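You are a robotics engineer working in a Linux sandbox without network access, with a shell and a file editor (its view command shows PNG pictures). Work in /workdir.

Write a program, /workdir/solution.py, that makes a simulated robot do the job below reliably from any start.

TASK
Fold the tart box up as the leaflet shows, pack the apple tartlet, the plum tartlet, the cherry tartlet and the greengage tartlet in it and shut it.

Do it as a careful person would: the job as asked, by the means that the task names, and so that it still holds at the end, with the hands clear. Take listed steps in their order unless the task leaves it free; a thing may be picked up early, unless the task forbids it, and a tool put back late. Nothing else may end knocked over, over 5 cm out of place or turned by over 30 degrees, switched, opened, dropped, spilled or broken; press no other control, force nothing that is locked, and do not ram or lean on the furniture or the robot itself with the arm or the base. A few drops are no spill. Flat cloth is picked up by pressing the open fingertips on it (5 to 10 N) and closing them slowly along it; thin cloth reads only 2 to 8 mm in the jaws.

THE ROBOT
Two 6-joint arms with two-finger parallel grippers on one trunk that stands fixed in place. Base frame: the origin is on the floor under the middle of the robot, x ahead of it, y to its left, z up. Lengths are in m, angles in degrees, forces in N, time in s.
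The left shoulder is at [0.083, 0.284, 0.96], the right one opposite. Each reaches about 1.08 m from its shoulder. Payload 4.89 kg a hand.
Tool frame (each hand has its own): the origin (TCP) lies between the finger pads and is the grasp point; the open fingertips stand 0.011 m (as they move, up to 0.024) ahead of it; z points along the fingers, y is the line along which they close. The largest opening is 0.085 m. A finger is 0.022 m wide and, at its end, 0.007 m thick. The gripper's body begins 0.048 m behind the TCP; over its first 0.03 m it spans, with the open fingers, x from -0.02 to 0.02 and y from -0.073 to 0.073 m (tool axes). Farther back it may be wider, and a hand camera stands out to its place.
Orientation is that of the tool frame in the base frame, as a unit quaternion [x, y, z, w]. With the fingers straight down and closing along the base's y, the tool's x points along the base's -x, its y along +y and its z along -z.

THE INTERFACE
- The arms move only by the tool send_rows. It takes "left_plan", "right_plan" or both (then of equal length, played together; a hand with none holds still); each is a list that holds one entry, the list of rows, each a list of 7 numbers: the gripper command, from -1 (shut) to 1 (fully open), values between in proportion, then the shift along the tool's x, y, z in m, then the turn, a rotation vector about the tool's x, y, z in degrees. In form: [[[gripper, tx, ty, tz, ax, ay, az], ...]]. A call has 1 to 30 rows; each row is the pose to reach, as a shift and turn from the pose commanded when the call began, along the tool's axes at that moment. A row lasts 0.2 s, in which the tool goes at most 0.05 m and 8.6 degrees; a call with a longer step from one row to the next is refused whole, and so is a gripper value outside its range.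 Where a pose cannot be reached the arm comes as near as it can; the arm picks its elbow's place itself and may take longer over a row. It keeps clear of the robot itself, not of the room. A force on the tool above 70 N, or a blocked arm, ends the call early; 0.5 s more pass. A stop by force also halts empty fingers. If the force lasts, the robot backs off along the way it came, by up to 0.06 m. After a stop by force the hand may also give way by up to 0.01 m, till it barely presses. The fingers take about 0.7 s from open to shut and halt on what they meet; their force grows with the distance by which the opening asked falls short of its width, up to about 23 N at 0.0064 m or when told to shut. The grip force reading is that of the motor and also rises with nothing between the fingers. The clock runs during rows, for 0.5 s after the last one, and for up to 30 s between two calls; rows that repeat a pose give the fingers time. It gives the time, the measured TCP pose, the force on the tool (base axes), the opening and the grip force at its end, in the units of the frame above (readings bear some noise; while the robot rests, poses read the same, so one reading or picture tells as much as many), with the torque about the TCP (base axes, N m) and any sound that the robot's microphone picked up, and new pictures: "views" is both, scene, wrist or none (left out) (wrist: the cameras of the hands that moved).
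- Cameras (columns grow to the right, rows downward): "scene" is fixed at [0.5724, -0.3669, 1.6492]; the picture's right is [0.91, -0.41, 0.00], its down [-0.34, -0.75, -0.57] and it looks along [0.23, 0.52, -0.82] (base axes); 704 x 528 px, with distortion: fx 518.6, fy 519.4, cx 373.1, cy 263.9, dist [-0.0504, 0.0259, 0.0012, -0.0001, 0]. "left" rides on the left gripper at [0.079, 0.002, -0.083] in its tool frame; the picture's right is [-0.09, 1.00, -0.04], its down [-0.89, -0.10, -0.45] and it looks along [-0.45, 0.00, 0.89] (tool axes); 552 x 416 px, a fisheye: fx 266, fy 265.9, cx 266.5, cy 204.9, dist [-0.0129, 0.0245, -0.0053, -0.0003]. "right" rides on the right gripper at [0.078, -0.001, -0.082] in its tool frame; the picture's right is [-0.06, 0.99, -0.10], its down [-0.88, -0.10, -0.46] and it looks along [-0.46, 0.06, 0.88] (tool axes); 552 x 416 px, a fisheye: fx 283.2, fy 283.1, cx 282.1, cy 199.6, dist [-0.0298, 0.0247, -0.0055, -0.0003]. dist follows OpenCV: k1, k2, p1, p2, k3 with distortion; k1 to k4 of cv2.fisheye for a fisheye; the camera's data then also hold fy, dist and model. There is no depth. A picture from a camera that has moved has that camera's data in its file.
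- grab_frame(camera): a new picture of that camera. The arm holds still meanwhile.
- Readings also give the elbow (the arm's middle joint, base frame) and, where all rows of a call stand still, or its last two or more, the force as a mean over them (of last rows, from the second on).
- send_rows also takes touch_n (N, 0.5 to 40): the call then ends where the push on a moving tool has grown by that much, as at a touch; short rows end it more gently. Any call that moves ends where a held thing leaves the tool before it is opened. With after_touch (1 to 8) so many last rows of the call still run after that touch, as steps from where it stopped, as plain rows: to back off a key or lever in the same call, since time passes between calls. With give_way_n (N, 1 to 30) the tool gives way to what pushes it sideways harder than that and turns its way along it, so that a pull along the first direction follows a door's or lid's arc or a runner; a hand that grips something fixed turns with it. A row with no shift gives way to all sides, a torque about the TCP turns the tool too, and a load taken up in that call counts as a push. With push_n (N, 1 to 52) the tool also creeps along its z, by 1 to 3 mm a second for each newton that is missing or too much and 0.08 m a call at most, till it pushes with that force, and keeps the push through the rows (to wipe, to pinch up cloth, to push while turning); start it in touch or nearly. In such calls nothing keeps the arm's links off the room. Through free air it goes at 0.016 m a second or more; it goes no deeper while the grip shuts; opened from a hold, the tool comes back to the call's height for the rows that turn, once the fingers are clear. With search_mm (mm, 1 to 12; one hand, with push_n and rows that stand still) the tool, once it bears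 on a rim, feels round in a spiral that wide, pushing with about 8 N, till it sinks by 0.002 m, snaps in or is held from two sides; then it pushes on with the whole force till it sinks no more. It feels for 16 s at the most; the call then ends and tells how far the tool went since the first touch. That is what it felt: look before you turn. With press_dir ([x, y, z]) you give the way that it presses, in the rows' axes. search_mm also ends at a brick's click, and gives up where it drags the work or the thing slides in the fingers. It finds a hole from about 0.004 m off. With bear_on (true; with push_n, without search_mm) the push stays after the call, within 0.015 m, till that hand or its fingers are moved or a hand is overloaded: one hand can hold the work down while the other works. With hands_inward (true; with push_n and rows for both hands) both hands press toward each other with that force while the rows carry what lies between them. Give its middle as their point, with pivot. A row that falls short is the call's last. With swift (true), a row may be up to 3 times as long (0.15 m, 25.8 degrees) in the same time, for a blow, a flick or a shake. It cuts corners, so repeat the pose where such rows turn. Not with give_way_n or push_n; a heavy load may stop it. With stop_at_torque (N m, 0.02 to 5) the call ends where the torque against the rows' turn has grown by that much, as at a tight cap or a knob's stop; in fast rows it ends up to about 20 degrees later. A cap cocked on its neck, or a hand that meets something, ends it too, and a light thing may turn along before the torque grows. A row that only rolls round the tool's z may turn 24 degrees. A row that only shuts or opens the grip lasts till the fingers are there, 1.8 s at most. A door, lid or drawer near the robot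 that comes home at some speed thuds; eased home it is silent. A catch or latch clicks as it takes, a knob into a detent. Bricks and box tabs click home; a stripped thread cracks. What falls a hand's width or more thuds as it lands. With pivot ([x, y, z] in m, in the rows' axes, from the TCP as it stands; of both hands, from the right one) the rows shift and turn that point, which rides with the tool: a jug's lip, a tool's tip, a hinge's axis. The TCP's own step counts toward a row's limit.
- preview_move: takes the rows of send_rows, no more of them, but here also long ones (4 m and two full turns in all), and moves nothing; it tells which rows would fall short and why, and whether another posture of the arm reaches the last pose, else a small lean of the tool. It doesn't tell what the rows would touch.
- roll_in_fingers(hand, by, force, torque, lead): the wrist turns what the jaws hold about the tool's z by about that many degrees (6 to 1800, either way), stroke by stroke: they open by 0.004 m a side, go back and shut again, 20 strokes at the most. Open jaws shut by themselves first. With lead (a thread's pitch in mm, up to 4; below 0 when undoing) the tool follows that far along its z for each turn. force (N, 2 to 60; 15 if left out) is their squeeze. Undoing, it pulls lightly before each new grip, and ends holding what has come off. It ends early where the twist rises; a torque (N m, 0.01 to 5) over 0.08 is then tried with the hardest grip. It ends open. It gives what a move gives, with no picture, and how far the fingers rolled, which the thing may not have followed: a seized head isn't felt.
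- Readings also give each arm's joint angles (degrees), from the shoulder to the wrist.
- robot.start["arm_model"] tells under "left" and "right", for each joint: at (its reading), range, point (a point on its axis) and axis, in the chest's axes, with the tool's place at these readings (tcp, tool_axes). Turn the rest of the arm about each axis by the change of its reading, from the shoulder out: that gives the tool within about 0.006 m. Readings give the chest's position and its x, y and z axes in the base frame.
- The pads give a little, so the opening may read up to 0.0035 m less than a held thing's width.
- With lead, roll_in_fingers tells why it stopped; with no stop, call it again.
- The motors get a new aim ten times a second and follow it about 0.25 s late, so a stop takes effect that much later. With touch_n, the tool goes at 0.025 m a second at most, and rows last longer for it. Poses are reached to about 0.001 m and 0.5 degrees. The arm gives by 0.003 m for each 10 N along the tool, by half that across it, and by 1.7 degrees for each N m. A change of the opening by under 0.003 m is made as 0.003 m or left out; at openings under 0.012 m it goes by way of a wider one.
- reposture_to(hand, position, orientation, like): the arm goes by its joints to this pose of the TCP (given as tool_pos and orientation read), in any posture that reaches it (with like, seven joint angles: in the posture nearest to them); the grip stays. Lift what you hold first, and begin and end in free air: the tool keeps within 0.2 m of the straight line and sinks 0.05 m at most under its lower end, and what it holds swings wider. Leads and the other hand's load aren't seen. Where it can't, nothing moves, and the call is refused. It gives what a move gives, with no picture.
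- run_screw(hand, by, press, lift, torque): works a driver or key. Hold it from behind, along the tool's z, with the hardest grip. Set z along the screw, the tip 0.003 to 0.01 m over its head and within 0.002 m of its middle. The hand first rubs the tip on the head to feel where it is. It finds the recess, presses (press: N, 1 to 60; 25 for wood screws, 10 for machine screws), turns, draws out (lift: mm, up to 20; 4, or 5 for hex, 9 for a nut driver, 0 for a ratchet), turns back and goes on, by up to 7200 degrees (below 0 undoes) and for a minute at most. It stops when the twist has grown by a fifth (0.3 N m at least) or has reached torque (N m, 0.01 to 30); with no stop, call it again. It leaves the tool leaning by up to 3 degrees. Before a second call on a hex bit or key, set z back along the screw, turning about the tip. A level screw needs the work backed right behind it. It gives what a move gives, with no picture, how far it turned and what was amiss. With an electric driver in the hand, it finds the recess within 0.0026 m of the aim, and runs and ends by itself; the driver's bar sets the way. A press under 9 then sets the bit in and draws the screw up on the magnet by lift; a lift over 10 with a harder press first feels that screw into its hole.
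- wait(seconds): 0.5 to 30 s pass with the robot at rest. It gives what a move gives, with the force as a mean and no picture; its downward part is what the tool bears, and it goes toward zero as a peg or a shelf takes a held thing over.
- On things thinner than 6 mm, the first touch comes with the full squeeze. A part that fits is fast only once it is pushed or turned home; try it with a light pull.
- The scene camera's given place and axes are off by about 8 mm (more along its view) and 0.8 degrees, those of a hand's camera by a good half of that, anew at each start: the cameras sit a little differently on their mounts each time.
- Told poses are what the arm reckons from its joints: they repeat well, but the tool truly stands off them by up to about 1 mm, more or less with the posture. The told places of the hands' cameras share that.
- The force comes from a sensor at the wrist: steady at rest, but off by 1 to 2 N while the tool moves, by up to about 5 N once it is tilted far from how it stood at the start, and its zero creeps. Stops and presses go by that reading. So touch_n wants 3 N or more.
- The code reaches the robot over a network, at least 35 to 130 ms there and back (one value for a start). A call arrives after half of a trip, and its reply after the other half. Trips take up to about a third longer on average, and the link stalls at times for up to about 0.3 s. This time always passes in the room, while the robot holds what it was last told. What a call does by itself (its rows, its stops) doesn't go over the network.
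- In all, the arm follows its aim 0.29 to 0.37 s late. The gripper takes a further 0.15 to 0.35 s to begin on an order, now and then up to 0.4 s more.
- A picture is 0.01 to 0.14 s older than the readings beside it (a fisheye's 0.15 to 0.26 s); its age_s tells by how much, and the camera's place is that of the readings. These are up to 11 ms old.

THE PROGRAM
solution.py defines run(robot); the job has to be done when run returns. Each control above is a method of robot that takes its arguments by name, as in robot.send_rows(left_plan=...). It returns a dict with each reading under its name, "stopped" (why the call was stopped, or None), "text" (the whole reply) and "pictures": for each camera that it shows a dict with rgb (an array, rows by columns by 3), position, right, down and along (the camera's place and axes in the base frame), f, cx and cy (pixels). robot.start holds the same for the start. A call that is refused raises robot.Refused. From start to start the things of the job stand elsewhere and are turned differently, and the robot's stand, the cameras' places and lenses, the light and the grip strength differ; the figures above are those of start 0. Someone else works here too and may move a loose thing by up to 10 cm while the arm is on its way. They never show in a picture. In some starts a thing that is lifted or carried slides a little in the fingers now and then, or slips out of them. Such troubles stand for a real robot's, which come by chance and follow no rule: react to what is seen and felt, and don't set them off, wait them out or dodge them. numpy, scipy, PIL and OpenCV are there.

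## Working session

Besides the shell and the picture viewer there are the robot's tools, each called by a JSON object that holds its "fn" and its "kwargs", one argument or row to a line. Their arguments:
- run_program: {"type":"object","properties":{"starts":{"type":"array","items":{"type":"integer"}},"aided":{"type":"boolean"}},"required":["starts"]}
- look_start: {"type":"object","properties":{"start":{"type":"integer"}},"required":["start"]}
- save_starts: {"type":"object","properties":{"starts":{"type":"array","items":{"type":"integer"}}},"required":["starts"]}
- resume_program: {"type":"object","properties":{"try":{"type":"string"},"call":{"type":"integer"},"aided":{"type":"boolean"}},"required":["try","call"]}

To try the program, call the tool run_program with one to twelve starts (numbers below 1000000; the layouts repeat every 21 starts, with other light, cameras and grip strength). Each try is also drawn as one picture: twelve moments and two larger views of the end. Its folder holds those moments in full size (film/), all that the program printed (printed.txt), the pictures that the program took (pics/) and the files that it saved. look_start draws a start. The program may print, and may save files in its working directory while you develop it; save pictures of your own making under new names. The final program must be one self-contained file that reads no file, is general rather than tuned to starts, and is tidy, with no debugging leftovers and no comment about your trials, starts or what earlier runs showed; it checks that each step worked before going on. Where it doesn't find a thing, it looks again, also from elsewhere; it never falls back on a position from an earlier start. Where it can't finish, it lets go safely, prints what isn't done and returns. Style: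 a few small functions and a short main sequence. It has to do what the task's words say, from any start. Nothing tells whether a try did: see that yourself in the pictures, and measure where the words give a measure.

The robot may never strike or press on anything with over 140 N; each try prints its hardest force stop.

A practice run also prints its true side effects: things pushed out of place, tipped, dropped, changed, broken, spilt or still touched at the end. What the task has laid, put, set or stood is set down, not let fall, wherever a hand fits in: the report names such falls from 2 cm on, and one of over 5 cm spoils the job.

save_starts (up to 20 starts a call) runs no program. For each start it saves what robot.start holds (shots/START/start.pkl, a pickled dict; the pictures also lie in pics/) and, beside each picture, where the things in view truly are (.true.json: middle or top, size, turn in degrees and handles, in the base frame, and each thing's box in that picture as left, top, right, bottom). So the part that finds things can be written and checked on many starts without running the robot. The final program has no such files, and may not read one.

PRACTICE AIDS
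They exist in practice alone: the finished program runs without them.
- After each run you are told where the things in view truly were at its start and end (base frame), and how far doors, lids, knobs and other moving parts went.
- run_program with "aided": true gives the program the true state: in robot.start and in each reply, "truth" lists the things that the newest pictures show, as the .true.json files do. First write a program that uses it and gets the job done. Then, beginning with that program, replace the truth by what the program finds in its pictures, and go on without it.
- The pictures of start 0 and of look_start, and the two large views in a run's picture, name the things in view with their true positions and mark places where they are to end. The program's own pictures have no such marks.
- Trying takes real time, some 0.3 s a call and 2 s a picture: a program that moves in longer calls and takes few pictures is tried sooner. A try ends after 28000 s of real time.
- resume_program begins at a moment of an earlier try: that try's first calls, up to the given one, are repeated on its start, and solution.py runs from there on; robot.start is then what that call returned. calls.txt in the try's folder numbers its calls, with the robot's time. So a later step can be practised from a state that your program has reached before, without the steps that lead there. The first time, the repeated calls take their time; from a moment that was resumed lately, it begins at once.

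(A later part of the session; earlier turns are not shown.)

```bash
cd /workdir && cat src/f_tray.py && for d in runs/078_start{22,26,35}; do echo == $d; grep -E "raised|tipped|pried" $d/log.txt | cut -c1-260 | tail -8; done
```

```text
# ---------------------------------------------------------------- folding the tray
# A hinge is a frame on a crease, with x pointing along the flat panel.

def prying(hinge, radius, camera, lean, angle):
    """The pose in which the sides of the fingers hold a panel's edge at this angle.

    One finger lifts the edge a little by friction; the other stays low, takes it over and leans in under it."""
    roll = np.interp(angle, [0, 4], [0, 6])
    twist = np.interp(angle, [4, 6], [-4, 4])
    lean = np.interp(angle, [6, 18], [0, lean])
    x, z = radius * heading(angle) + 11 * heading(-lean)
    return hinge.pose(x, 11 * sin(twist), z - 15.5 * sin(roll), camera + twist, lean, roll)


def pry_up(hand, hinge, length, lean, angle):
    """Raises a flat panel by its edge; returns the hinge as felt."""
    outward, camera = hinge.axes[:, 0], 180 if abs(hinge.yaw) < 45 else 0
    start = prying(hinge, length + 7, camera, lean, 0)
    for force in (13, 16, 19, 22):
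        hand.hover(raised(start, 70), raised(start, 5), width=24)
        hand.move(raised(start, -2.5), dwell=2)
        NOTE("down", hand, hinge)
        if hand.force[2] < 1.5:  # the fingers are beyond the table's edge
            hand.move(raised(start, -0.5))
        hand.move(shifted(hand.pose, -10 * outward), step=4, dwell=2)
        if hand.press(-outward, force):
            NOTE("edge", hand, hinge)
            felt = hinge.at((hand.tip - start[:3]) @ outward + 7, 0)
            radius = length + (hand.pose[:3] - hand.tip) @ outward
            hand.move(*(prying(felt, radius, camera, lean, a) for a in range(0, 21, 2)), dwell=3)
            NOTE("lifted", hand, hinge)
            if hand.force @ outward > 4:
                hand.move(*(prying(felt, radius, camera, lean, a) for a in range(25, angle + 1, 5)), dwell=3)
                NOTE("raised", hand, hinge, hand.side)
                hand.move(shifted(hand.pose, 30 * outward + 10 * UP))
                return felt
        hand.move(shifted(hand.pose, 30 * outward + 10 * UP))
    raise Trouble("a panel slips off the fingers")


def fold_over(hand, hinge, length, camera, angle):
    """Folds a raised panel well past the upright and holds it there, since it springs back."""
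    def behind(a):
        if a <= 90:
            x = length * cos(a) + 1.5 * sin(a) - np.interp(a, [40, 70], [4, 0])
            z = max(length * sin(a) - np.interp(a, [60, 90], [14, 8]), 2)
        else:
            x, z = (length - 8) * heading(a) + 1.5 * heading(a - 90)
        return hinge.pose(x + 7, 0, z + CARD / 2, camera, 10)

    start = shifted(behind(15), 12 * hinge.axes[:, 0])
    hand.hover(raised(start, 40), start, width=0)
    hand.move(*map(behind, np.linspace(15, angle, angle // 8)), step=8, dwell=2)
    hand.wait(5)
    NOTE("over", hand, hinge, hand.side)
    folded = np.linalg.norm(hand.force) > 1
    hand.move(*map(behind, np.linspace(angle, angle * 0.55, 5)), raised(behind(angle * 0.55), 50))
    if not folded:
        raise Trouble("a panel was not folded over")


def fold_panel(hand, hinge, length, camera, angle, aside=0):
    """Pries a panel up in line with the hand that holds the card, and folds it over clear of that hand."""
    hinge = pry_up(hand, hinge, length, 18, 55)
    fold_over(hand, hinge.at(0, aside), length, camera, angle)


def fold_sides(bench):
    for side in (1, -1):
        fold_panel(bench.left, bench.box.at(side * 79, -25, 90 - side * 90), 51, side * 90, 159, side * 60)


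def fold_ear(hand, box, side, end, lean):
    """Folds an ear in, and then nudges its side upright again."""
    def behind(a):
        gap = 11 * abs(sin(a)) + 9 * abs(cos(a)) + CARD / 2
        return box.pose(side * (81 - 42 * sin(a) + gap * cos(a)), end * (80.7 + 42 * cos(a) + gap * sin(a)), 14,
                        end * 90, 0, end * lean)

    hand.hover(raised(behind(-45), 70), behind(-45), width=0)
    hand.move(*map(behind, np.linspace(-30, 148, 16)), dwell=2)
    hand.wait(5)
    hand.move(*map(behind, np.linspace(148, 65, 5)))
    hand.move(*(box.pose(side * x, end * y, z, end * 90, 0, end * lean)
                for x, y, z in ((104, 105, 30), (104, 70, 30), (87, 70, 30), (87, 70, 30), (96, 70, 30), (96, 70, 84))),
              step=12)


def ear_is_folded(view, box, side, end):
    """Whether the ear's cut edge shows as a dark line across the light card."""
    light = brightness(view.colours(box.world(grid((52, 76), (66, 98), 47, 0.5) * [side, end, 1])))
    dips = np.nan_to_num(gaussian_filter1d(light, 6, axis=1) - gaussian_filter1d(light, 1, axis=1)).max(1)
    NOTE("ear dip", side, dips.mean())
    return dips.mean() > 0.06


def fold_ear_pair(hand, box, end, lean):
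    sides = (1, -1)
    for _ in range(3):
        for side in sides:
            fold_ear(hand, box, side, end, lean)
        view = hand.look(hand.viewpoint(box.pose(0, end * 84, 47, end * 90, 0, end * lean), 170))
        sides = [side for side in sides if not ear_is_folded(view, box, side, end)]
        if not sides:
            return
    raise Trouble("an ear does not stay folded")


def fold_ears(bench):
    """Folds the back ears with the left hand, changes the hold, and folds the front ears with the right."""
    left, right = bench.left, bench.right
    bench.locate(left, LID, bench.box.pose(0, 230, 0, 90), 240)
    fold_ear_pair(left, bench.box, 1, 5)
    left.move(bench.box.pose(0, 150, 130, 90, 0, 22))
    right.hover(raised(right.pose, 100), bench.box.pose(0, -150, 110, 180, 0, -20))
    bench.locate(left, LID, bench.box.pose(0, 230, 0, 90), 260)
    left.hover(bench.box.pose(0, 42, 90, 90, 0, 22))
    left.pin(bench.box.pose(0, 42, CARD, 90, 0, 22))
    fold_ear_pair(right, bench.box, -1, 12)


def edge_at(box, y, z, lean, x=0):
    """The pose that puts the leading edge of the shut fingertips, leaning along y, at this place."""
    return box.pose(x, y + np.sign(lean) * 7 * cos(lean), z - 7 * abs(sin(lean)), 180, 0, lean)


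def tip_inner_wall(hand, box):
    """Gets under the inner wall, stands the front wall up by it and tips it in over the ears."""
    hand.hover(edge_at(box, -198, 90, -20, 45), edge_at(box, -198, 13, -28, 45), width=0)
    hand.move(*(edge_at(box, *([-84, 0] + max(94 - a / 4, 84) * heading(180 - a)), min(a / 4 - 32, -15), 45)
                for a in range(8, 81, 6)), step=10)
    hand.move(*(edge_at(box, y, z, -15, 45) for y, z in ((-80, 83), (-63, 75), (-56, 67), (-55, 61))), step=10, dwell=2)
    NOTE("tipped", hand, box, "right")


def raise_front(bench):
    """The right hand starts the inner wall's crease and raises the front; the left takes the inner wall over."""
    left, right = bench.left, bench.right
    bench.locate(right, FRONT, bench.box.pose(0, -165, 0, 180, 0, -10), 200)
    box = bench.box
    pry_up(right, box.at(0, -142, -90), 48.5, 0, 85)
    for _ in range(3):
        tip_inner_wall(right, box)
        left.hover(raised(left.pose, 80), edge_at(box, -20, 95, 42))
        left.move(edge_at(box, -48, 90, 42))
        left.move(edge_at(box, -48, 56, 42), step=6)
        right.move(shifted(right.pose, box.axes @ [0, -20, 30]), edge_at(box, -125, 85, -42))
        NOTE("kept", left, box)
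        if left.force[2] > 0.8:
            return
        left.hover(edge_at(box, -20, 60, 42), box.pose(0, 42, 60, 90, 0, 22))
        left.pin(box.pose(0, 42, CARD, 90, 0, 22))
    raise Trouble("the inner wall springs back")


def seat_inner_wall(bench, path):
    """The right hand backs the front wall; the left rolls the inner wall down and holds its tabs over the slots."""
    left, right, box = bench.left, bench.right, bench.box
    right.hover(edge_at(box, -125, 75, -42), edge_at(box, -115, 42, -42))
    right.move(edge_at(box, -85.5, 42, -42), step=8)
    for y, z in path:
        if not left.move(edge_at(box, y, z, 42), step=4, dwell=1, touch_n=40):
            raise Trouble("the inner wall is caught on an ear")
        NOTE("roll", left, box)
    left.press(box.axes @ [0, -0.3, -0.95], 35)
    NOTE("seated", left, box, "left")
    right.move(edge_at(box, -105, 45, -42), step=5)
    right.hover(edge_at(box, -105, 80, -30, -48), box.pose(-48, -84, 80, 180, 0, -4))
    bench.box = box.at(0, box.local(left.tip)[1] + 70)


def press_tabs_home(hand, box):
    hand.move(box.pose(-48, -79, 58, 180, 0, -4), dwell=2)
    for force in (20, 40, 56):
        hand.press(-UP, force)
        NOTE("latch", hand, box)
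        if box.local(hand.tip)[2] < 45:
            raise Trouble("the front wall has given way")
    hand.wait(3)
    hand.move(box.pose(-48, -81, 80, 180, 0, -4), step=12)


def roll_inner_wall(bench):
    left, path = bench.left, [(-53, 40), (-59, 28), (-68, 19), (-76, 14), (-84, 10)]
    for part in (path, path[-2:], path[-2:]):
        seat_inner_wall(bench, part)
        NOTE("pinned", left, bench.box, "left")
        press_tabs_home(bench.right, bench.box)
        if bench.link.clicks >= 2:
            left.move(edge_at(bench.box, -72, 15, 42), step=8)
            left.hover(edge_at(bench.box, -30, 30, 42), edge_at(bench.box, -20, 110, 42))
            return
    raise Trouble("the tabs do not click home")
== runs/078_start22
#39 100s raised l cmd [36.6  0.8 32.9] meas [39.3  1.4 34.1] F [ 6.6 -0.   1.7] w 24.1 true [-2.8  0.1 -0.6] 0.4 tilt 0 RS=53
#52 133s raised l cmd [39.3  0.8 34.1] meas [41.5  0.  33.6] F [7.7 0.3 1.2] w 24.1 true [ 0.3 -0.6 -0.6] -0.0 tilt 0 LS=53 RBE=-10 RFE=-10 RS=85
#98 268s raised r cmd [15.4  0.8 42.1] meas [16.3  1.7 42.8] F [ 2.7 -1.3  1.6] w 24.1 true [-0.7  2.2 -0.6] 0.3 tilt 0 IW=70 LBE=85 LFE=84 LS=88 RBE=86 RFE=85 RS=85 WT=13
#103 280s tipped r cmd [ 45.  -61.8  59.2] meas [ 45.  -61.4  59.6] F [-0.6 -1.5  2.3] w 0.0 true [-0.8  2.2 -0.6] 0.4 tilt 0 FW=70 IW=95 LBE=85 LFE=87 LS=85 RBE=86 RFE=86 RS=84 WT=13
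#115 308s tipped r cmd [ 45.  -61.8  59.2] meas [ 44.2 -61.6  59.5] F [ 1.2 -0.8  0.4] w 0.0 true [-4.4 43.9 -0.6] 2.5 tilt 0 FW=32 IW=99 LBE=85 LFE=84 LS=85 RBE=86 RFE=84 RS=84 WT=7
#127 337s tipped r cmd [ 45.  -61.8  59.2] meas [ 45.4 -62.6  60.3] F [ 0.4 -0.4 -0.8] w 0.0 true [-11.1  78.   -0.6] 5.5 tilt 0 FW=30 IW=60 LBE=85 LFE=83 LS=85 RBE=86 RFE=84 RS=84 WT=2
== runs/078_start26
#46 126s raised l cmd [36.8  0.8 32.9] meas [38.4  1.3 33.8] F [5.9 0.3 0.4] w 24.0 true [-3.3  1.6  0.7] 0.8 tilt 0 RS=54
#59 158s raised l cmd [38.9  0.8 32.6] meas [40.4  0.7 31.7] F [ 4.  -0.6 -0.2] w 24.0 true [-0.6  0.8  0.7] 0.4 tilt 0 LS=54 RBE=-8 RFE=-8 RS=84
#104 289s raised r cmd [15.4  0.8 43.3] meas [16.   1.3 43.3] F [3.  0.6 0.8] w 24.0 true [0.1 1.8 0.7] 0.3 tilt 0 FW=7 IW=60 LBE=85 LFE=83 LS=87 RBE=86 RFE=85 RS=85
#109 301s tipped r cmd [ 45.  -61.8  59.2] meas [ 44.8 -61.6  62.7] F [-0.1 -0.4  4.7] w 0.0 true [-0.1  1.8  0.7] 0.3 tilt 0 FW=79 IW=77 LBE=85 LFE=88 LS=84 RBE=86 RS=84 WT=18
#121 329s tipped r cmd [ 45.  -61.8  59.2] meas [ 45.5 -61.6  59.8] F [-1.4 -0.6  4.5] w 0.0 true [-2.8 31.8  0.7] 1.4 tilt 0 FW=57 IW=89 LBE=85 LFE=84 LS=84 RBE=86 RS=84 WT=13
== runs/078_start35
#37 106s raised l cmd [38.7  0.8 32.9] meas [39.8  1.  32.8] F [5.  1.4 0.8] w 24.0 true [ 0.2  0.3 -1.3] -0.1 tilt 0 RS=55
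#50 138s raised l cmd [38.2  0.8 34. ] meas [39.9  0.9 33.1] F [ 5.7  0.6 -1.6] w 24.0 true [ 0.2  0.2 -1.3] -0.0 tilt 0 LS=54 RBE=-11 RFE=-11 RS=85
#96 271s raised r cmd [15.3  0.8 41.2] meas [16.1  1.8 40.9] F [ 2.3 -0.9  0.9] w 24.0 true [ 0.5  1.8 -1.3] -0.1 tilt 0 FW=5 IW=66 LBE=86 LFE=84 LS=87 RBE=86 RFE=84 RS=86 WT=13
#101 283s tipped r cmd [ 45.  -61.8  59.2] meas [ 43.9 -61.3  60.3] F [-0.2 -0.3  3.2] w 0.0 true [ 0.5  1.8 -1.3] -0.1 tilt 0 FW=74 IW=91 LBE=86 LFE=87 LS=85 RBE=86 RS=84 WT=12
#113 311s tipped r cmd [ 45.  -61.8  59.2] meas [ 45.9 -62.   59.4] F [-0.5 -0.5  2.7] w 0.0 true [ 0.   4.2 -1.3] -0.2 tilt 0 FW=71 IW=98 LBE=86 LFE=87 LS=85 RBE=86 RS=84 WT=9
#125 339s tipped r cmd [ 45.  -61.8  59.2] meas [ 45.  -62.1  59.7] F [-0.4 -0.5  1.9] w 0.0 true [-0.6  3.6 -1.3] -0.5 tilt 0 FW=68 IW=100 LBE=86 LFE=86 LS=84 RBE=86 RS=83 WT=8
```

```bash
cd /workdir && cat src/a_head.py src/b_hand.py && cat dev/debug.py dev/build.py dev/sum.sh dev/out.sh
```

```text
"""Folds a tart box from its flat blank, packs four tartlets in it and shuts it.

Lengths are in mm, angles in degrees and forces in N. The box's frame has its origin on the table
under the middle of the base, with y toward the lid. A hand's pose is six numbers: the place of
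the fingertips, the bearing of the hand's camera, and the lean of the wrist toward x and y.
"""
import cv2
import numpy as np
from scipy.ndimage import distance_transform_edt, gaussian_filter, gaussian_filter1d, map_coordinates
from scipy.optimize import least_squares
from scipy.spatial.transform import Rotation

UP = np.array([0.0, 0.0, 1.0])
CARD = 3.0
BOARD_TOP = 12.0


class Trouble(Exception):
    """A step could not be done."""


# ---------------------------------------------------------------- geometry

def sin(degrees):
    return np.sin(np.radians(degrees))


def cos(degrees):
    return np.cos(np.radians(degrees))


def heading(degrees):
    return np.array([cos(degrees), sin(degrees)])


def turn(vector):
    return Rotation.from_rotvec(vector, degrees=True).as_matrix()


class Frame:
    """An upright frame on the table."""

    def __init__(self, x, y, z, yaw):
        self.origin = np.array([x, y, z], float)
        self.yaw = (yaw + 180) % 360 - 180
        self.axes = turn(UP * yaw)

    def world(self, points):
        return np.asarray(points) @ self.axes.T + self.origin

    def local(self, points):
        return (np.asarray(points) - self.origin) @ self.axes

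    def at(self, x, y, yaw=0):
        return Frame(*self.world([x, y, 0]), self.yaw + yaw)

    def pose(self, x, y, z, camera, lean_x=0, lean_y=0):
        lean = self.axes[:2, :2] @ [lean_x, lean_y]
        return np.r_[self.world([x, y, z]), camera + self.yaw, lean]


def shifted(pose, shift):
    return pose + np.r_[shift, 0, 0, 0]


def raised(pose, height):
    return shifted(pose, UP * height)


def trace(corners, z, spacing=5):
    """Points along an anticlockwise outline, with their outward normals."""
    points, normals = [], []
    for a, b in zip(np.array(corners[:-1], float), np.array(corners[1:], float)):
        length = np.linalg.norm(b - a)
        count = int(length / spacing)
        for share in np.arange(1, count) / max(count, 1):
            points.append([*(a + (b - a) * share), z])
            normals.append([(b - a)[1] / length, (a - b)[0] / length, 0])
    return np.array([points, normals])


def mirrored(half):
    return [(-x, y) for x, y in half[::-1]] + half


FRONT_EDGE = [(27, -190.5), (27, -193.5), (60, -193.5), (60, -190.5), (73.5, -190.5), (76.5, -142)]
SIDE_EDGE = [(81.5, -140), (118, -140), (128.5, -121), (128.5, -81), (130, -81), (130, 81), (128.5, 81),
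             (128.5, 121), (118, 140), (81.5, 140)]
LID_EDGE = [(75, 141), (91, 148), (100, 158), (109, 172), (117.5, 189), (117.5, 271), (75, 286), (70, 293),
            (58.5, 337)]
HALF = FRONT_EDGE + SIDE_EDGE + LID_EDGE
BLANK = trace(HALF[-1:] + mirrored(HALF), CARD)
FRONT = trace(mirrored(FRONT_EDGE), CARD)
LID = trace(LID_EDGE + mirrored(LID_EDGE)[:len(LID_EDGE)], CARD)
TRAY = trace(mirrored([(81, -87), (81, 80)]), 53)
WALLS = trace([(77.5, 79.5)] + mirrored([(77.5, -75.5), (77.5, 79.5)]), 53)
BOARD = trace([(80, 102)] + mirrored([(80, -102), (80, 102)]), BOARD_TOP)

# ---------------------------------------------------------------- moving

def finger_length(width):
    """How far the fingertips stand ahead of the TCP at this opening."""
    return 24 - 55 * (1 - np.sqrt(1 - ((width / 2 - 6) / 56) ** 2))


def tool_axes(pose):
    return turn([-pose[5], pose[4], 0]) @ turn(UP * pose[3]) @ np.diag([1, -1, -1])


class Link:
    """The robot, with its newest readings and a count of the clicks that it has heard."""

    def __init__(self, robot):
        self.robot, self.reply, self.clicks = robot, robot.start, 0

    def call(self, control, **arguments):
        self.reply = {**self.reply, **getattr(self.robot, control)(**arguments)}
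        self.clicks += self.reply["text"].count("click")
        return self.reply


class Hand:
    """One arm. It keeps track of the commanded pose, since rows count from there."""

    def __init__(self, link, side):
        self.link, self.side = link, side
        self.sign = 1 if side == "left" else -1
        self.shoulder = np.add(link.reply["arm_model"][side]["point"][0], link.reply["chest position"]) * 1000
        self.aside = np.array([480, 560 * self.sign, 1080, 180, 0, 0.0])
        self.width = min(self.read("opening") * 1000, 85)
        self.mount, self.tare = np.zeros(6), np.zeros(3)
        self.tcp, self.axes = self.measured()

    def read(self, name):
        return np.array(self.link.reply[f"{self.side}_{name}"])

    def measured(self):
        return self.read("tool_pos") * 1000, Rotation.from_quat(self.read("orientation")).as_matrix()

    @property
    def tip(self):
        """Where the fingertips are measured to be."""
        tcp, axes = self.measured()
        return tcp + axes[:, 2] * finger_length(self.width)

    @property
    def force(self):
        return self.read("wrist_force") - self.tare

    @property
    def pose(self):
        """The commanded pose."""
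        wrist = -self.axes[:, 2]
        lean = np.degrees(wrist[:2] / np.sinc(np.arccos(min(wrist[2], 1)) / np.pi))
        x, y, _ = turn([lean[1], -lean[0], 0]) @ self.axes[:, 0]
        return np.r_[self.tcp - wrist * finger_length(self.width), np.degrees(np.arctan2(y, x)), lean]

    def posture(self, poses):
        """The bearing of the arm at these poses, and how much farther it could stretch."""
        lean = np.linalg.norm(poses[..., 4:], axis=-1, keepdims=True) + 1e-9
        wrist = np.concatenate([poses[..., 4:] / lean * sin(lean), cos(lean)], -1)
        x, y, z = np.moveaxis(poses[..., :3] + 266 * wrist - self.shoulder, -1, 0)
        radius = np.sqrt(np.maximum(x ** 2 + y ** 2 - 134 ** 2, 1))
        bearing = np.degrees(np.arctan2(y, x) + self.sign * np.arctan2(134, radius))
        pitch = np.arctan2(wrist[..., 0] * cos(bearing) + wrist[..., 1] * sin(bearing), wrist[..., 2])
        return bearing, 808 - np.hypot(radius - 100 * np.cos(pitch), z + 100 * np.sin(pitch))

    def feasible(self, pose):
        """The pose within the wrist's range of turn, leaning toward the shoulder if it is too far off."""
        pose = pose.copy()
        for _ in range(90):
            bearing, slack = self.posture(pose)
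            if slack > 0:
                break
            pose[4:] -= heading(bearing) / 2
        pose[3] = (pose[3] - bearing) % 360 + bearing
        return pose

    def play(self, track, options):
        """Sends one call's rows; returns why it stopped, if it did."""
        rows = []
        for pose in track:
            axes = tool_axes(pose)
            tcp = pose[:3] - axes[:, 2] * finger_length(self.width)
            spin = Rotation.from_matrix(self.axes.T @ axes).as_rotvec(degrees=True)
            rows.append([float(v) for v in (self.width / 42.5 - 1, *((tcp - self.tcp) @ self.axes / 1000), *spin)])
        reply = self.link.call("send_rows", **{f"{self.side}_plan": [rows]}, **options)
        fell_short = reply["stopped"] or "short by" in reply["text"]
        self.tcp, self.axes = self.measured() if fell_short else (tcp, axes)
        return reply["stopped"] or ""

    def move(self, *poses, width=None, step=45, dwell=0, **options):
        """Goes through the poses in straight lines; returns False if a touch ended that early."""
        poses = poses or [self.pose]
        self.width = self.width if width is None else width
        track = [self.feasible(self.pose)]
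        for pose in map(self.feasible, poses):
            change = pose - track[-1]
            rows = max(np.linalg.norm(change[:3]) / step, np.linalg.norm(change[3:]) / 7, 1)
            track += list(np.linspace(track[-1], pose, int(np.ceil(rows - 1e-6)) + 1)[1:])
        track = track[1:] + track[-1:] * dwell
        while track:
            done, stopped = 30, self.play(track[:30], options)
            if "as much as was asked" in stopped:
                return False
            if "left the tool" in stopped:
                done = np.argmin([np.linalg.norm(pose[:3] - self.tip) for pose in track[:30]]) + 1
            elif stopped:
                raise Trouble(f"the {self.side} hand was {stopped}")
            track = track[done:]
        return True

    def hover(self, *poses, **options):
        """Moves to a place in free air, settles and zeroes its reckoning of pose and force there."""
        self.move(*poses, dwell=3, **options)
        self.tcp, self.axes = self.measured()
        self.tare = self.read("wrist_force")

    def look(self, *poses, width=0):
        self.hover(*poses, width=width, views="wrist")
        return View(self)

    def viewpoint(self, target, distance):
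        """The pose, turned as the target pose is, from which the camera sees that at this distance."""
        pose = target.copy()
        for _ in range(45):
            pose[:3] = target[:3] - tool_axes(pose) @ [79 - 0.17 * distance, 0, distance - 107]
            bearing, slack = self.posture(pose)
            if slack > 5:
                break
            pose[4:] -= heading(bearing)
        return pose

    def wait(self, seconds):
        self.link.call("wait", seconds=seconds)

    def press(self, direction, force):
        """Feeds along the direction until it pushes with this force; returns whether it does."""
        for _ in range(7):
            lacking = force + self.force @ direction
            if abs(lacking) < 2:
                return True
            self.move(shifted(self.pose, direction * np.clip(lacking / 2.5, -5, 5)), dwell=2)
        return False

    def pin(self, spot):
        """Holds the card down at this spot with shut fingers."""
        spot = raised(spot, np.abs(tool_axes(spot)[2, :2]) @ [11, 7])
        self.move(raised(spot, 8), width=0, step=20)
        self.move(raised(spot, -2), step=5)
        inward = np.r_[-0.2 * heading(self.posture(spot)[0]), -0.98]  # the arm gives outward under load
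        self.move(dwell=8, push_n=44, bear_on=True, press_dir=[float(v) for v in inward @ self.axes])
        self.tcp, self.axes = self.measured()



# ======== development harness
import pickle,sys,traceback,time
np.set_printoptions(precision=1,suppress=True,linewidth=200)
_LOG=open('log.txt','w'); _S={'n':N0,'views':[],'T':{}}
def LOG(*a): print(f"#{_S['n']} {_S['link'].reply['t']:.0f}s",*a,file=_LOG,flush=True)
def _truth(reply):
    t=reply.get('truth',[]); t=t['things'] if isinstance(t,dict) else t
    return {x['name'].replace('tart box ',''):x for x in t}
def _angles(N): return ' '.join(''.join(w[0] for w in k.split()).upper()+'='+str(round(v['now'])) for k,v in sorted(N.items()) if 'now' in v and abs(v['now'])>1.5)
def _truebox(N):
    b=N.get('tart box')
    if not b: return
    P=[];Q=[]
    for n,q in {'right side':(79,0),'left side':(-79,0),'back wall':(0,84),'front wall':(0,-84),'lid':(0,135),'lid flap':(0,293),'inner wall':(0,-142),'wall top':(0,-135),'left lid wing':(-74.6,214.4),'right lid wing':(74.6,214.4)}.items():
        if n in N and abs(N[n]['pivot'][2]-b['centre'][2])<.0015: P.append(N[n]['pivot'][:2]);Q.append(q)
    if len(P)<2: return Frame(*np.array(b['centre'])*1000-[0,0,1.5],b['yaw'])
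    P=np.array(P+[b['centre'][:2]])@[1000,1000j];Q=np.array(Q+[(0,0)])@[1,1j]
    r=np.sum((P-P.mean())*np.conj(Q-Q.mean())); r/=abs(r); o=P.mean()-r*Q.mean()
    return Frame(o.real,o.imag,b['centre'][2]*1000-1.5,np.angle(r,deg=True))
def _state(N,box):
    t=_truebox(N)
    return (f"true {box.local(t.origin)} {(t.yaw-box.yaw+180)%360-180:.1f} tilt {N['tart box']['tilt']} " if t and box else '')+_angles(N)
_call=Link.call
def call(s,control,**a):
    r=_call(s,control,**a); _S['n']+=1
    x=[l[:150] for l in r['text'].split('\n') if not l.startswith(('t:','left_','right_','chest','left joints','right joints','taken')) and 'as was asked' not in l]
    if r.get('stopped') and 'as was asked' in r['stopped']: x.append('touch')
    if x: LOG('   >',x)
    return r
Link.call=call
def NOTE(tag,h,box,see=False):
    x=''
    if tag=='round':
        C=[(np.array(t['centre'])*1000+[0,0,t['size'][2]*500]-box,n[:2],t.get('tilt')) for n,t in _truth(_S['link'].reply).items() if 'tartlet' in n]
        return LOG(' round',round(float(h),1),_S['bench'].box.local(box) if _S['bench'].box else box,*(min(C,key=lambda c:np.linalg.norm(c[0])) if C else ''))
    if not isinstance(h,Hand): return LOG(tag,h,box)
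    if tag=='carried':
        x=f"grip {h.read('gripper_force')} "
        if AIDED: x+=str(min([(np.array(t['centre'])*1000-h.tip,n[:2],t.get('tilt')) for n,t in _truth(h.link.call('grab_frame',camera=see)).items() if 'tartlet' in n]+[(np.full(3,999),)],key=lambda c:np.linalg.norm(c[0])))
    elif see and AIDED: x=_state(_truth(h.link.call('grab_frame',camera='scene' if see is True else see)),_S['bench'].box)
    LOG(tag,h.side[0],'cmd',box.local(h.pose[:3]),'meas',box.local(h.tip),'F',h.force@box.axes,'w',h.read('opening')*1000,x)
_view=View.__init__
def view(s,h):
    _view(s,h); b=_S['bench'].box; r=dict(h.link.reply); r['pictures']={h.side:s.picture}
    _S['views'].append((h.side,r,h.mount.copy(),b and (*b.origin,b.yaw),_S.get('step')))
View.__init__=view
_fit=fit
def fit(*a,**k):
    r=_fit(*a,**k); _S['share']=r[1]
    if k.get('calibrate'): LOG('calib',round(r[1],2),_S['bench'].left.mount,_S['bench'].right.mount)
    return r
_locate=Bench.locate
def locate(s,*a,**k):
    old=s.box; v=_locate(s,*a,**k)
    LOG('locate',s.box.origin,round(s.box.yaw,1),'moved',old.local(s.box.origin)[:2],round((s.box.yaw-old.yaw+180)%360-180,1),'share',round(_S['share'],2),_state(_truth(s.link.reply),s.box)); return v
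Bench.locate=locate
_push=push
def push(b,h,m,i,w,O,T):
    b=_S['bench']; LOG('push',h.side,m,np.round(O[-1]),round(np.angle(T[-1],deg=True)),'risk',push_risks(b,np.array([m]),np.array([i]),O[None],T[None])[0],'margins now',folding_margins(b,place_of(b.box))[:,0]); _push(b,h,m,i,w,O,T)
def run(robot):
    global AIDED
    AIDED='truth' in robot.start
    b=Bench(robot); _S.update(link=b.link,bench=b)
    if STATE:
        import base64,zlib
        d=pickle.loads(zlib.decompress(base64.b64decode(STATE)))
        b.box,b.board=Frame(*d['box']),Frame(*d['board']); b.room=Room.__new__(Room); b.room.edge=Frame(*d['edge'])
        b.room.cells=grid((200,1300),(-600,800),b.box.origin[2],5); b.room.clearances=d['clear'].astype(float)*3
        for h in(b.left,b.right): h.mount,h.tare,h.tcp,h.axes,h.width=d[h.side]
    try:
        for name in RUN:
            _S['step']=name
            if b.room:
                f=lambda q:(*q.origin,q.yaw)
                d=dict(n=_S['n'],box=f(b.box),board=f(b.board),edge=f(b.room.edge),clear=np.clip(b.room.clearances/3,-100,100).round().astype(np.int8))
                for h in(b.left,b.right): d[h.side]=(h.mount,h.tare,h.tcp,h.axes,h.width)
                pickle.dump(d,open(f'state_{name}.pkl','wb'))
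            globals()[name](b)
            if name=='survey': LOG('edge',b.room.edge.origin,b.room.edge.yaw,'board',b.board.origin,round(b.board.yaw))
            LOG('== done',name,_state(_truth(b.link.call('grab_frame',camera='scene')),b.box) if AIDED else '')
    except Exception as e:
        LOG('FAILED',name,repr(e),'' if isinstance(e,Trouble) else traceback.format_exc())
        for c in('scene','left','right'): LOG(_state(_truth(b.link.call('grab_frame',camera=c)),b.box))
    pickle.dump(_S['views'],open('views.pkl','wb'))

def peek(b):
    h=b.right; x,y,z=b.board.origin
    b.left.move(raised(b.left.pose,150))
    h.look(h.viewpoint(np.array([x,y,z+20,180,0,0.]),290))
    for n,t in _truth(b.link.reply).items():
        if 'tartlet' in n: h.look(h.viewpoint(np.r_[np.array(t['centre'])*1000,180,0,0.],180),width=75)
    h.move(ASIDE,width=0)
"""build.py first last [run]  -> development solution.py"""
import sys,glob,pickle,zlib,base64
ALL='survey lay_out fold_sides fold_ears raise_front roll_inner_wall raise_back fold_lid_panels pack shut_lid'.split()
run=ALL[ALL.index(sys.argv[1]):ALL.index(sys.argv[2])+1]; state='';n=0
if len(sys.argv)>3:
    d=glob.glob(f'/workdir/runs/{sys.argv[3]}')[0]; raw=open(f'{d}/state_{run[0]}.pkl','rb').read(); n=pickle.loads(raw)['n']
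    state=base64.b64encode(zlib.compress(raw)).decode(); print('resume',d.split('/')[-1],n)
s=''.join(open(f).read() for f in sorted(glob.glob('/workdir/src/*.py')))
open('/workdir/solution.py','w').write(s+f'RUN={run}\nSTATE="{state}"\nN0={n}\n'+open('/workdir/dev/debug.py').read())
compile(open('/workdir/solution.py').read(),'s','exec')
#!/bin/bash
cd /workdir; for d in runs/$1*; do echo "$d pushes $(grep -c ' push ' $d/log.txt) pries $(grep -c ' edge [lr] ' $d/log.txt) grips $(grep -c ' carried ' $d/log.txt) dips $(grep 'ear dip' $d/log.txt | awk '{printf "%.2f ",$6}') shut $(grep 'shut share' $d/log.txt | awk '{printf "%.2f ",$5}')"; grep -E "FAILED|done shut| > " $d/log.txt | grep -v -E "'touch'|click, click'\]|left the tool" | cut -c1-${2:-170} | head -5; done; date
#!/bin/bash
cd /workdir; for d in $(ls -d runs/* | tail -${1:-1}); do echo $d; cat $(find $d -name log.txt) | cut -c1-400; done; date
```

```bash
cd /workdir && sed -n '/^def edge_at/,/^def seat_inner_wall/p' /tmp/src_075/f_tray.py; ls runs | tail -22 | tr '\n' ' '; for d in runs/077* runs/076*; do echo == $d; cut -c1-230 $d/log.txt | head -24; done
```

```text
def edge_at(box, y, z, lean, x=0):
    """The pose that puts the leading edge of the shut fingertips, leaning along y, at this place."""
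    return box.pose(x, y + np.sign(lean) * 7 * cos(lean), z - 7 * abs(sin(lean)), 180, 0, lean)


def tip_inner_wall(bench):
    """The right hand tips the inner wall in over the ears, and the left takes it over."""
    left, right, box = bench.left, bench.right, bench.box
    right.hover(edge_at(box, -150, 120, -15, 45), edge_at(box, -140, 72, -15, 45), width=0)
    right.move(*(edge_at(box, y, z, -15, 45) for y, z in ((-134, 72), (-100, 83), (-63, 75), (-56, 67), (-55, 62))),
               step=10, dwell=2)
    NOTE("tipped", right, box, "right")
    left.hover(raised(left.pose, 80), edge_at(box, -20, 90, 42))
    left.move(edge_at(box, -48, 82, 42))
    left.move(edge_at(box, -48, 62, 42), step=6)
    NOTE("taken", left, box)
    right.move(shifted(right.pose, box.axes @ [0, -20, 30]))


def seat_inner_wall(bench, path):
071_start24 072_start24 073_start24 074_start24 075_start14 075_start24 075_start26 075_start3 076_start24 077_start24 078_start22 078_start25 078_start26 078_start27 078_start28 078_start30 078_start31 078_start32 078_start33 078_start35 078_start38 078_start40 == runs/077_start24
#98 293s locate [695.4  75.2 741.4] -0.2 moved [0.9 0.4] 0.1 share 1.0 true [-0.3  0.5  0.1] -0.2 tilt 0 LBE=86 LFE=84 LS=88 RBE=87 RFE=85 RS=86
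#100 299s down r cmd [66.5 -0.8 -2.5] meas [66.6 -0.6  1.2] F [ 0.9 -1.4  8.5] w 24.1 
#102 302s edge r cmd [54.4 -0.8 -2.5] meas [59.9  0.5  1.2] F [12.9 -1.6  7.3] w 24.1 
#103 306s lifted r cmd [51.8  0.8 13.1] meas [57.7  2.  13. ] F [14.8  1.7  1.9] w 24.1 
#105 310s raised r cmd [22.5  0.8 39.9] meas [23.5  1.6 40.4] F [3.6 2.1 1.1] w 24.1 true [-0.2  0.9  0.1] -0.1 tilt 0 FW=6 IW=56 LBE=86 LFE=84 LS=88 RBE=87 RFE=85 RS=86 WT=14
#107 311s == done raise_front true [-0.2  0.9  0.1] -0.1 tilt 0 IW=26 LBE=86 LFE=84 LS=88 RBE=87 RFE=85 RS=86 WT=2
#110 321s stood r cmd [  45.  -105.3   80.9] meas [  45.1 -105.6   81.2] F [ 0.9 -0.5  0.6] w 0.0 true [-0.3  1.   0.1] -0.2 tilt 0 IW=46 LBE=86 LFE=86 LS=86 RBE=87 RFE=85 RS=85 WT=10
#112 323s tipped r cmd [ 45.  -61.8  56.2] meas [ 45.5 -60.8  60.3] F [-0.1  0.2  8.9] w 0.0 true [-0.2  1.   0.1] -0.1 tilt 0 FW=90 IW=65 LBE=86 LFE=91 LS=86 RBE=87 RFE=92 RS=85 WT=28
#115 331s taken l cmd [  0.  -42.8  52.3] meas [  0.  -42.7  52.9] F [ 0.3 -0.2  0.6] w 0.0 
#117 334s kept l cmd [  0.  -42.8  52.3] meas [  0.1 -42.6  52.7] F [0.6 0.1 1.7] w 0.0 true [-0.2  1.   0.1] -0.1 tilt 0 FW=89 IW=73 LBE=86 LFE=90 LS=86 RBE=87 RFE=90 RS=85 WT=32
#120 339s roll l cmd [  0.  -47.8  35.3] meas [  0.  -47.4  35.2] F [0.5 1.  1.6] w 0.0 
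#121 341s roll l cmd [ -0.  -53.8  23.3] meas [  0.2 -52.9  24.3] F [0.2 2.2 2.1] w 0.0 
#122 343s roll l cmd [ -0.  -62.8  14.3] meas [  0.7 -60.9  15.8] F [1.3 4.7 3.9] w 0.0 
#123 344s roll l cmd [ -0.  -70.8   9.3] meas [  0.8 -68.4  10.2] F [1.1 5.3 2. ] w 0.0 
#124 346s roll l cmd [  0.  -78.8   5.3] meas [  0.7 -75.9   7.2] F [1.5 7.5 4.5] w 0.0 
#128 350s seated l cmd [  0.  -82.9  -7.6] meas [  1.2 -77.1   5.8] F [-7.  16.8 29.7] w 0.0 true [ 0.6 -5.2  0.1] 0.2 tilt 0 FW=90 IW=120 LBE=86 LFE=90 LS=88 RBE=86 RFE=90 RS=88 WT=60
#131 355s pinned l cmd [  0.  -72.7  -7.6] meas [  2.4 -70.    5.7] F [-3.2  8.3 30. ] w 0.0 true [1.8 2.  0.1] 0.0 tilt 0 FW=90 IW=120 LBE=86 LFE=90 LS=88 RBE=86 RFE=90 RS=88 WT=60
#135 360s latch r cmd [-48.  -79.   47.2] meas [-47.3 -78.7  55.5] F [-2.6 -3.  19.1] w 0.0 
#136 362s    > ['heard: click, click']
#137 363s latch r cmd [-48.  -79.   37.2] meas [-47.6 -78.3  55. ] F [-7.6 -6.  38.5] w 0.0 
#139 366s latch r cmd [-48.  -79.   29.2] meas [-47.4 -78.1  54.7] F [-11.5  -8.3  55. ] w 0.0 
#144 374s == done roll_inner_wall true [1.6 1.8 0.1] -0.3 tilt 0 FW=90 IW=95 LBE=86 LFE=90 LS=89 RBE=86 RFE=90 RS=89 WT=84
== runs/076_start24
#98 293s locate [695.2  75.2 741.4] -0.1 moved [0.7 0.4] 0.2 share 1.0 true [-0.   0.5  0.1] -0.3 tilt 0 LBE=86 LFE=84 LS=88 RBE=87 RFE=85 RS=86
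#100 299s down r cmd [114.5  -0.8  -2.5] meas [114.7  -0.6   1.1] F [ 1.2 -2.2  8.8] w 24.1 
#102 302s edge r cmd [102.5  -0.8  -2.5] meas [107.8   0.3   1.2] F [14.8 -1.1  7.7] w 24.1 
#103 306s lifted r cmd [100.6   0.8  10.9] meas [104.7   1.2  10.8] F [12.7  0.1  1.4] w 24.1 
#105 310s raised r cmd [26.6  0.8 84.8] meas [27.1  1.1 84.5] F [ 2.  -0.8 -0.2] w 24.1 true [0.  0.8 0.1] -0.1 tilt 0 FW=68 IW=6 LBE=86 LFE=87 LS=86 RBE=87 RFE=86 RS=85 WT=7
#107 311s == done raise_front true [0.  0.8 0.1] -0.1 tilt 0 FW=32 LBE=86 LFE=84 LS=86 RBE=87 RFE=85 RS=85
#110 321s stood r cmd [  45.  -107.2   82.6] meas [  44.4 -107.    81.4] F [ 1.4  0.  -5.9] w 0.0 true [0.  0.8 0.1] -0.1 tilt 0 FW=78 IW=4 LBE=86 LFE=88 LS=85 RBE=87 RFE=88 RS=84 WT=5
#112 324s tipped r cmd [ 45.  -61.8  56.2] meas [ 44.7 -60.6  59.6] F [1.  0.9 3.5] w 0.0 true [0.  0.8 0.1] -0.1 tilt 0 FW=91 IW=12 LBE=86 LFE=98 LS=86 RBE=87 RFE=98 RS=86 WT=69
#115 332s taken l cmd [ -0.  -42.8  52.3] meas [  0.3 -42.5  53.2] F [-0.1 -0.7  2.9] w 0.0 
#117 334s kept l cmd [ -0.  -42.8  52.3] meas [  0.1 -42.4  52.9] F [-0.1 -0.8  3. ] w 0.0 true [0.  0.8 0.1] -0.1 tilt 0 FW=90 IW=10 LBE=86 LFE=92 LS=89 RBE=87 RFE=96 RS=89 WT=87
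#120 340s roll l cmd [ -0.  -47.8  35.3] meas [  0.2 -47.3  37.1] F [0.7 1.  4. ] w 0.0 
#121 341s roll l cmd [ -0.  -53.8  23.3] meas [  0.5 -52.7  25.1] F [-0.   2.2  3.2] w 0.0 
#122 343s roll l cmd [  0.  -62.8  14.3] meas [  0.4 -61.7  15.1] F [0.1 2.6 2.3] w 0.0 
#123 345s roll l cmd [ -0.  -70.8   9.3] meas [  1.3 -65.   13.6] F [-1.8 13.1  9.9] w 0.0 
#124 346s roll l cmd [ -0.  -78.8   5.3] meas [  2.3 -69.6  12.8] F [-3.  23.6 17.3] w 0.0 
#128 350s seated l cmd [ -0.  -82.8  -7.3] meas [  1.8 -75.    5.8] F [-4.7 20.5 29.3] w 0.0 true [ 0.8 -8.6  0.1] -0.4 tilt 0 FW=91 IW=101 LBE=86 LFE=92 LS=90 RBE=86 RFE=91 RS=89 WT=70
#131 356s pinned l cmd [ -0.  -73.3  -7.3] meas [  2.3 -70.    5.9] F [-0.1  9.1 28.5] w 0.0 true [ 1.8 -3.8  0.1] -0.6 tilt 0 FW=89 IW=100 LBE=86 LFE=90 LS=89 RBE=86 RFE=90 RS=88 WT=72
#135 361s latch r cmd [-48.  -79.   47.8] meas [-47.7 -80.1  56.3] F [-3.7 -2.  19.9] w 0.0 
#138 365s latch r cmd [-48.  -79.   37.6] meas [-47.6 -80.1  56. ] F [-9.  -4.6 40.8] w 0.0 
#140 368s latch r cmd [-48.  -79.   30.7] meas [-47.5 -80.1  55.9] F [-12.8  -6.6  55.6] w 0.0 
#145 380s roll l cmd [ -0.  -70.8   9.3] meas [ -0.3 -69.6   8.5] F [ 0.9  3.3 -1. ] w 0.0 
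#146 381s roll l cmd [ -0.  -78.8   5.3] meas [  0.4 -73.9   7.6] F [-1.  12.3  6.1] w 0.0 
#150 385s seated l cmd [ -0.  -82.9  -7.6] meas [  1.2 -76.2   5.7] F [-8.  17.  29.5] w 0.0 true [ 2.6 -5.6  0.1] -0.2 tilt 0 FW=90 IW=110 LBE=86 LFE=90 LS=89 RBE=86 RFE=91 RS=88 WT=69
#153 390s pinned l cmd [ -0.  -73.2  -7.6] meas [  2.5 -70.    5.8] F [-1.1  7.7 28.3] w 0.0 true [3.9 0.9 0.1] 0.1 tilt 0 FW=90 IW=108 LBE=86 LFE=90 LS=89 RBE=86 RFE=90 RS=88 WT=70
```

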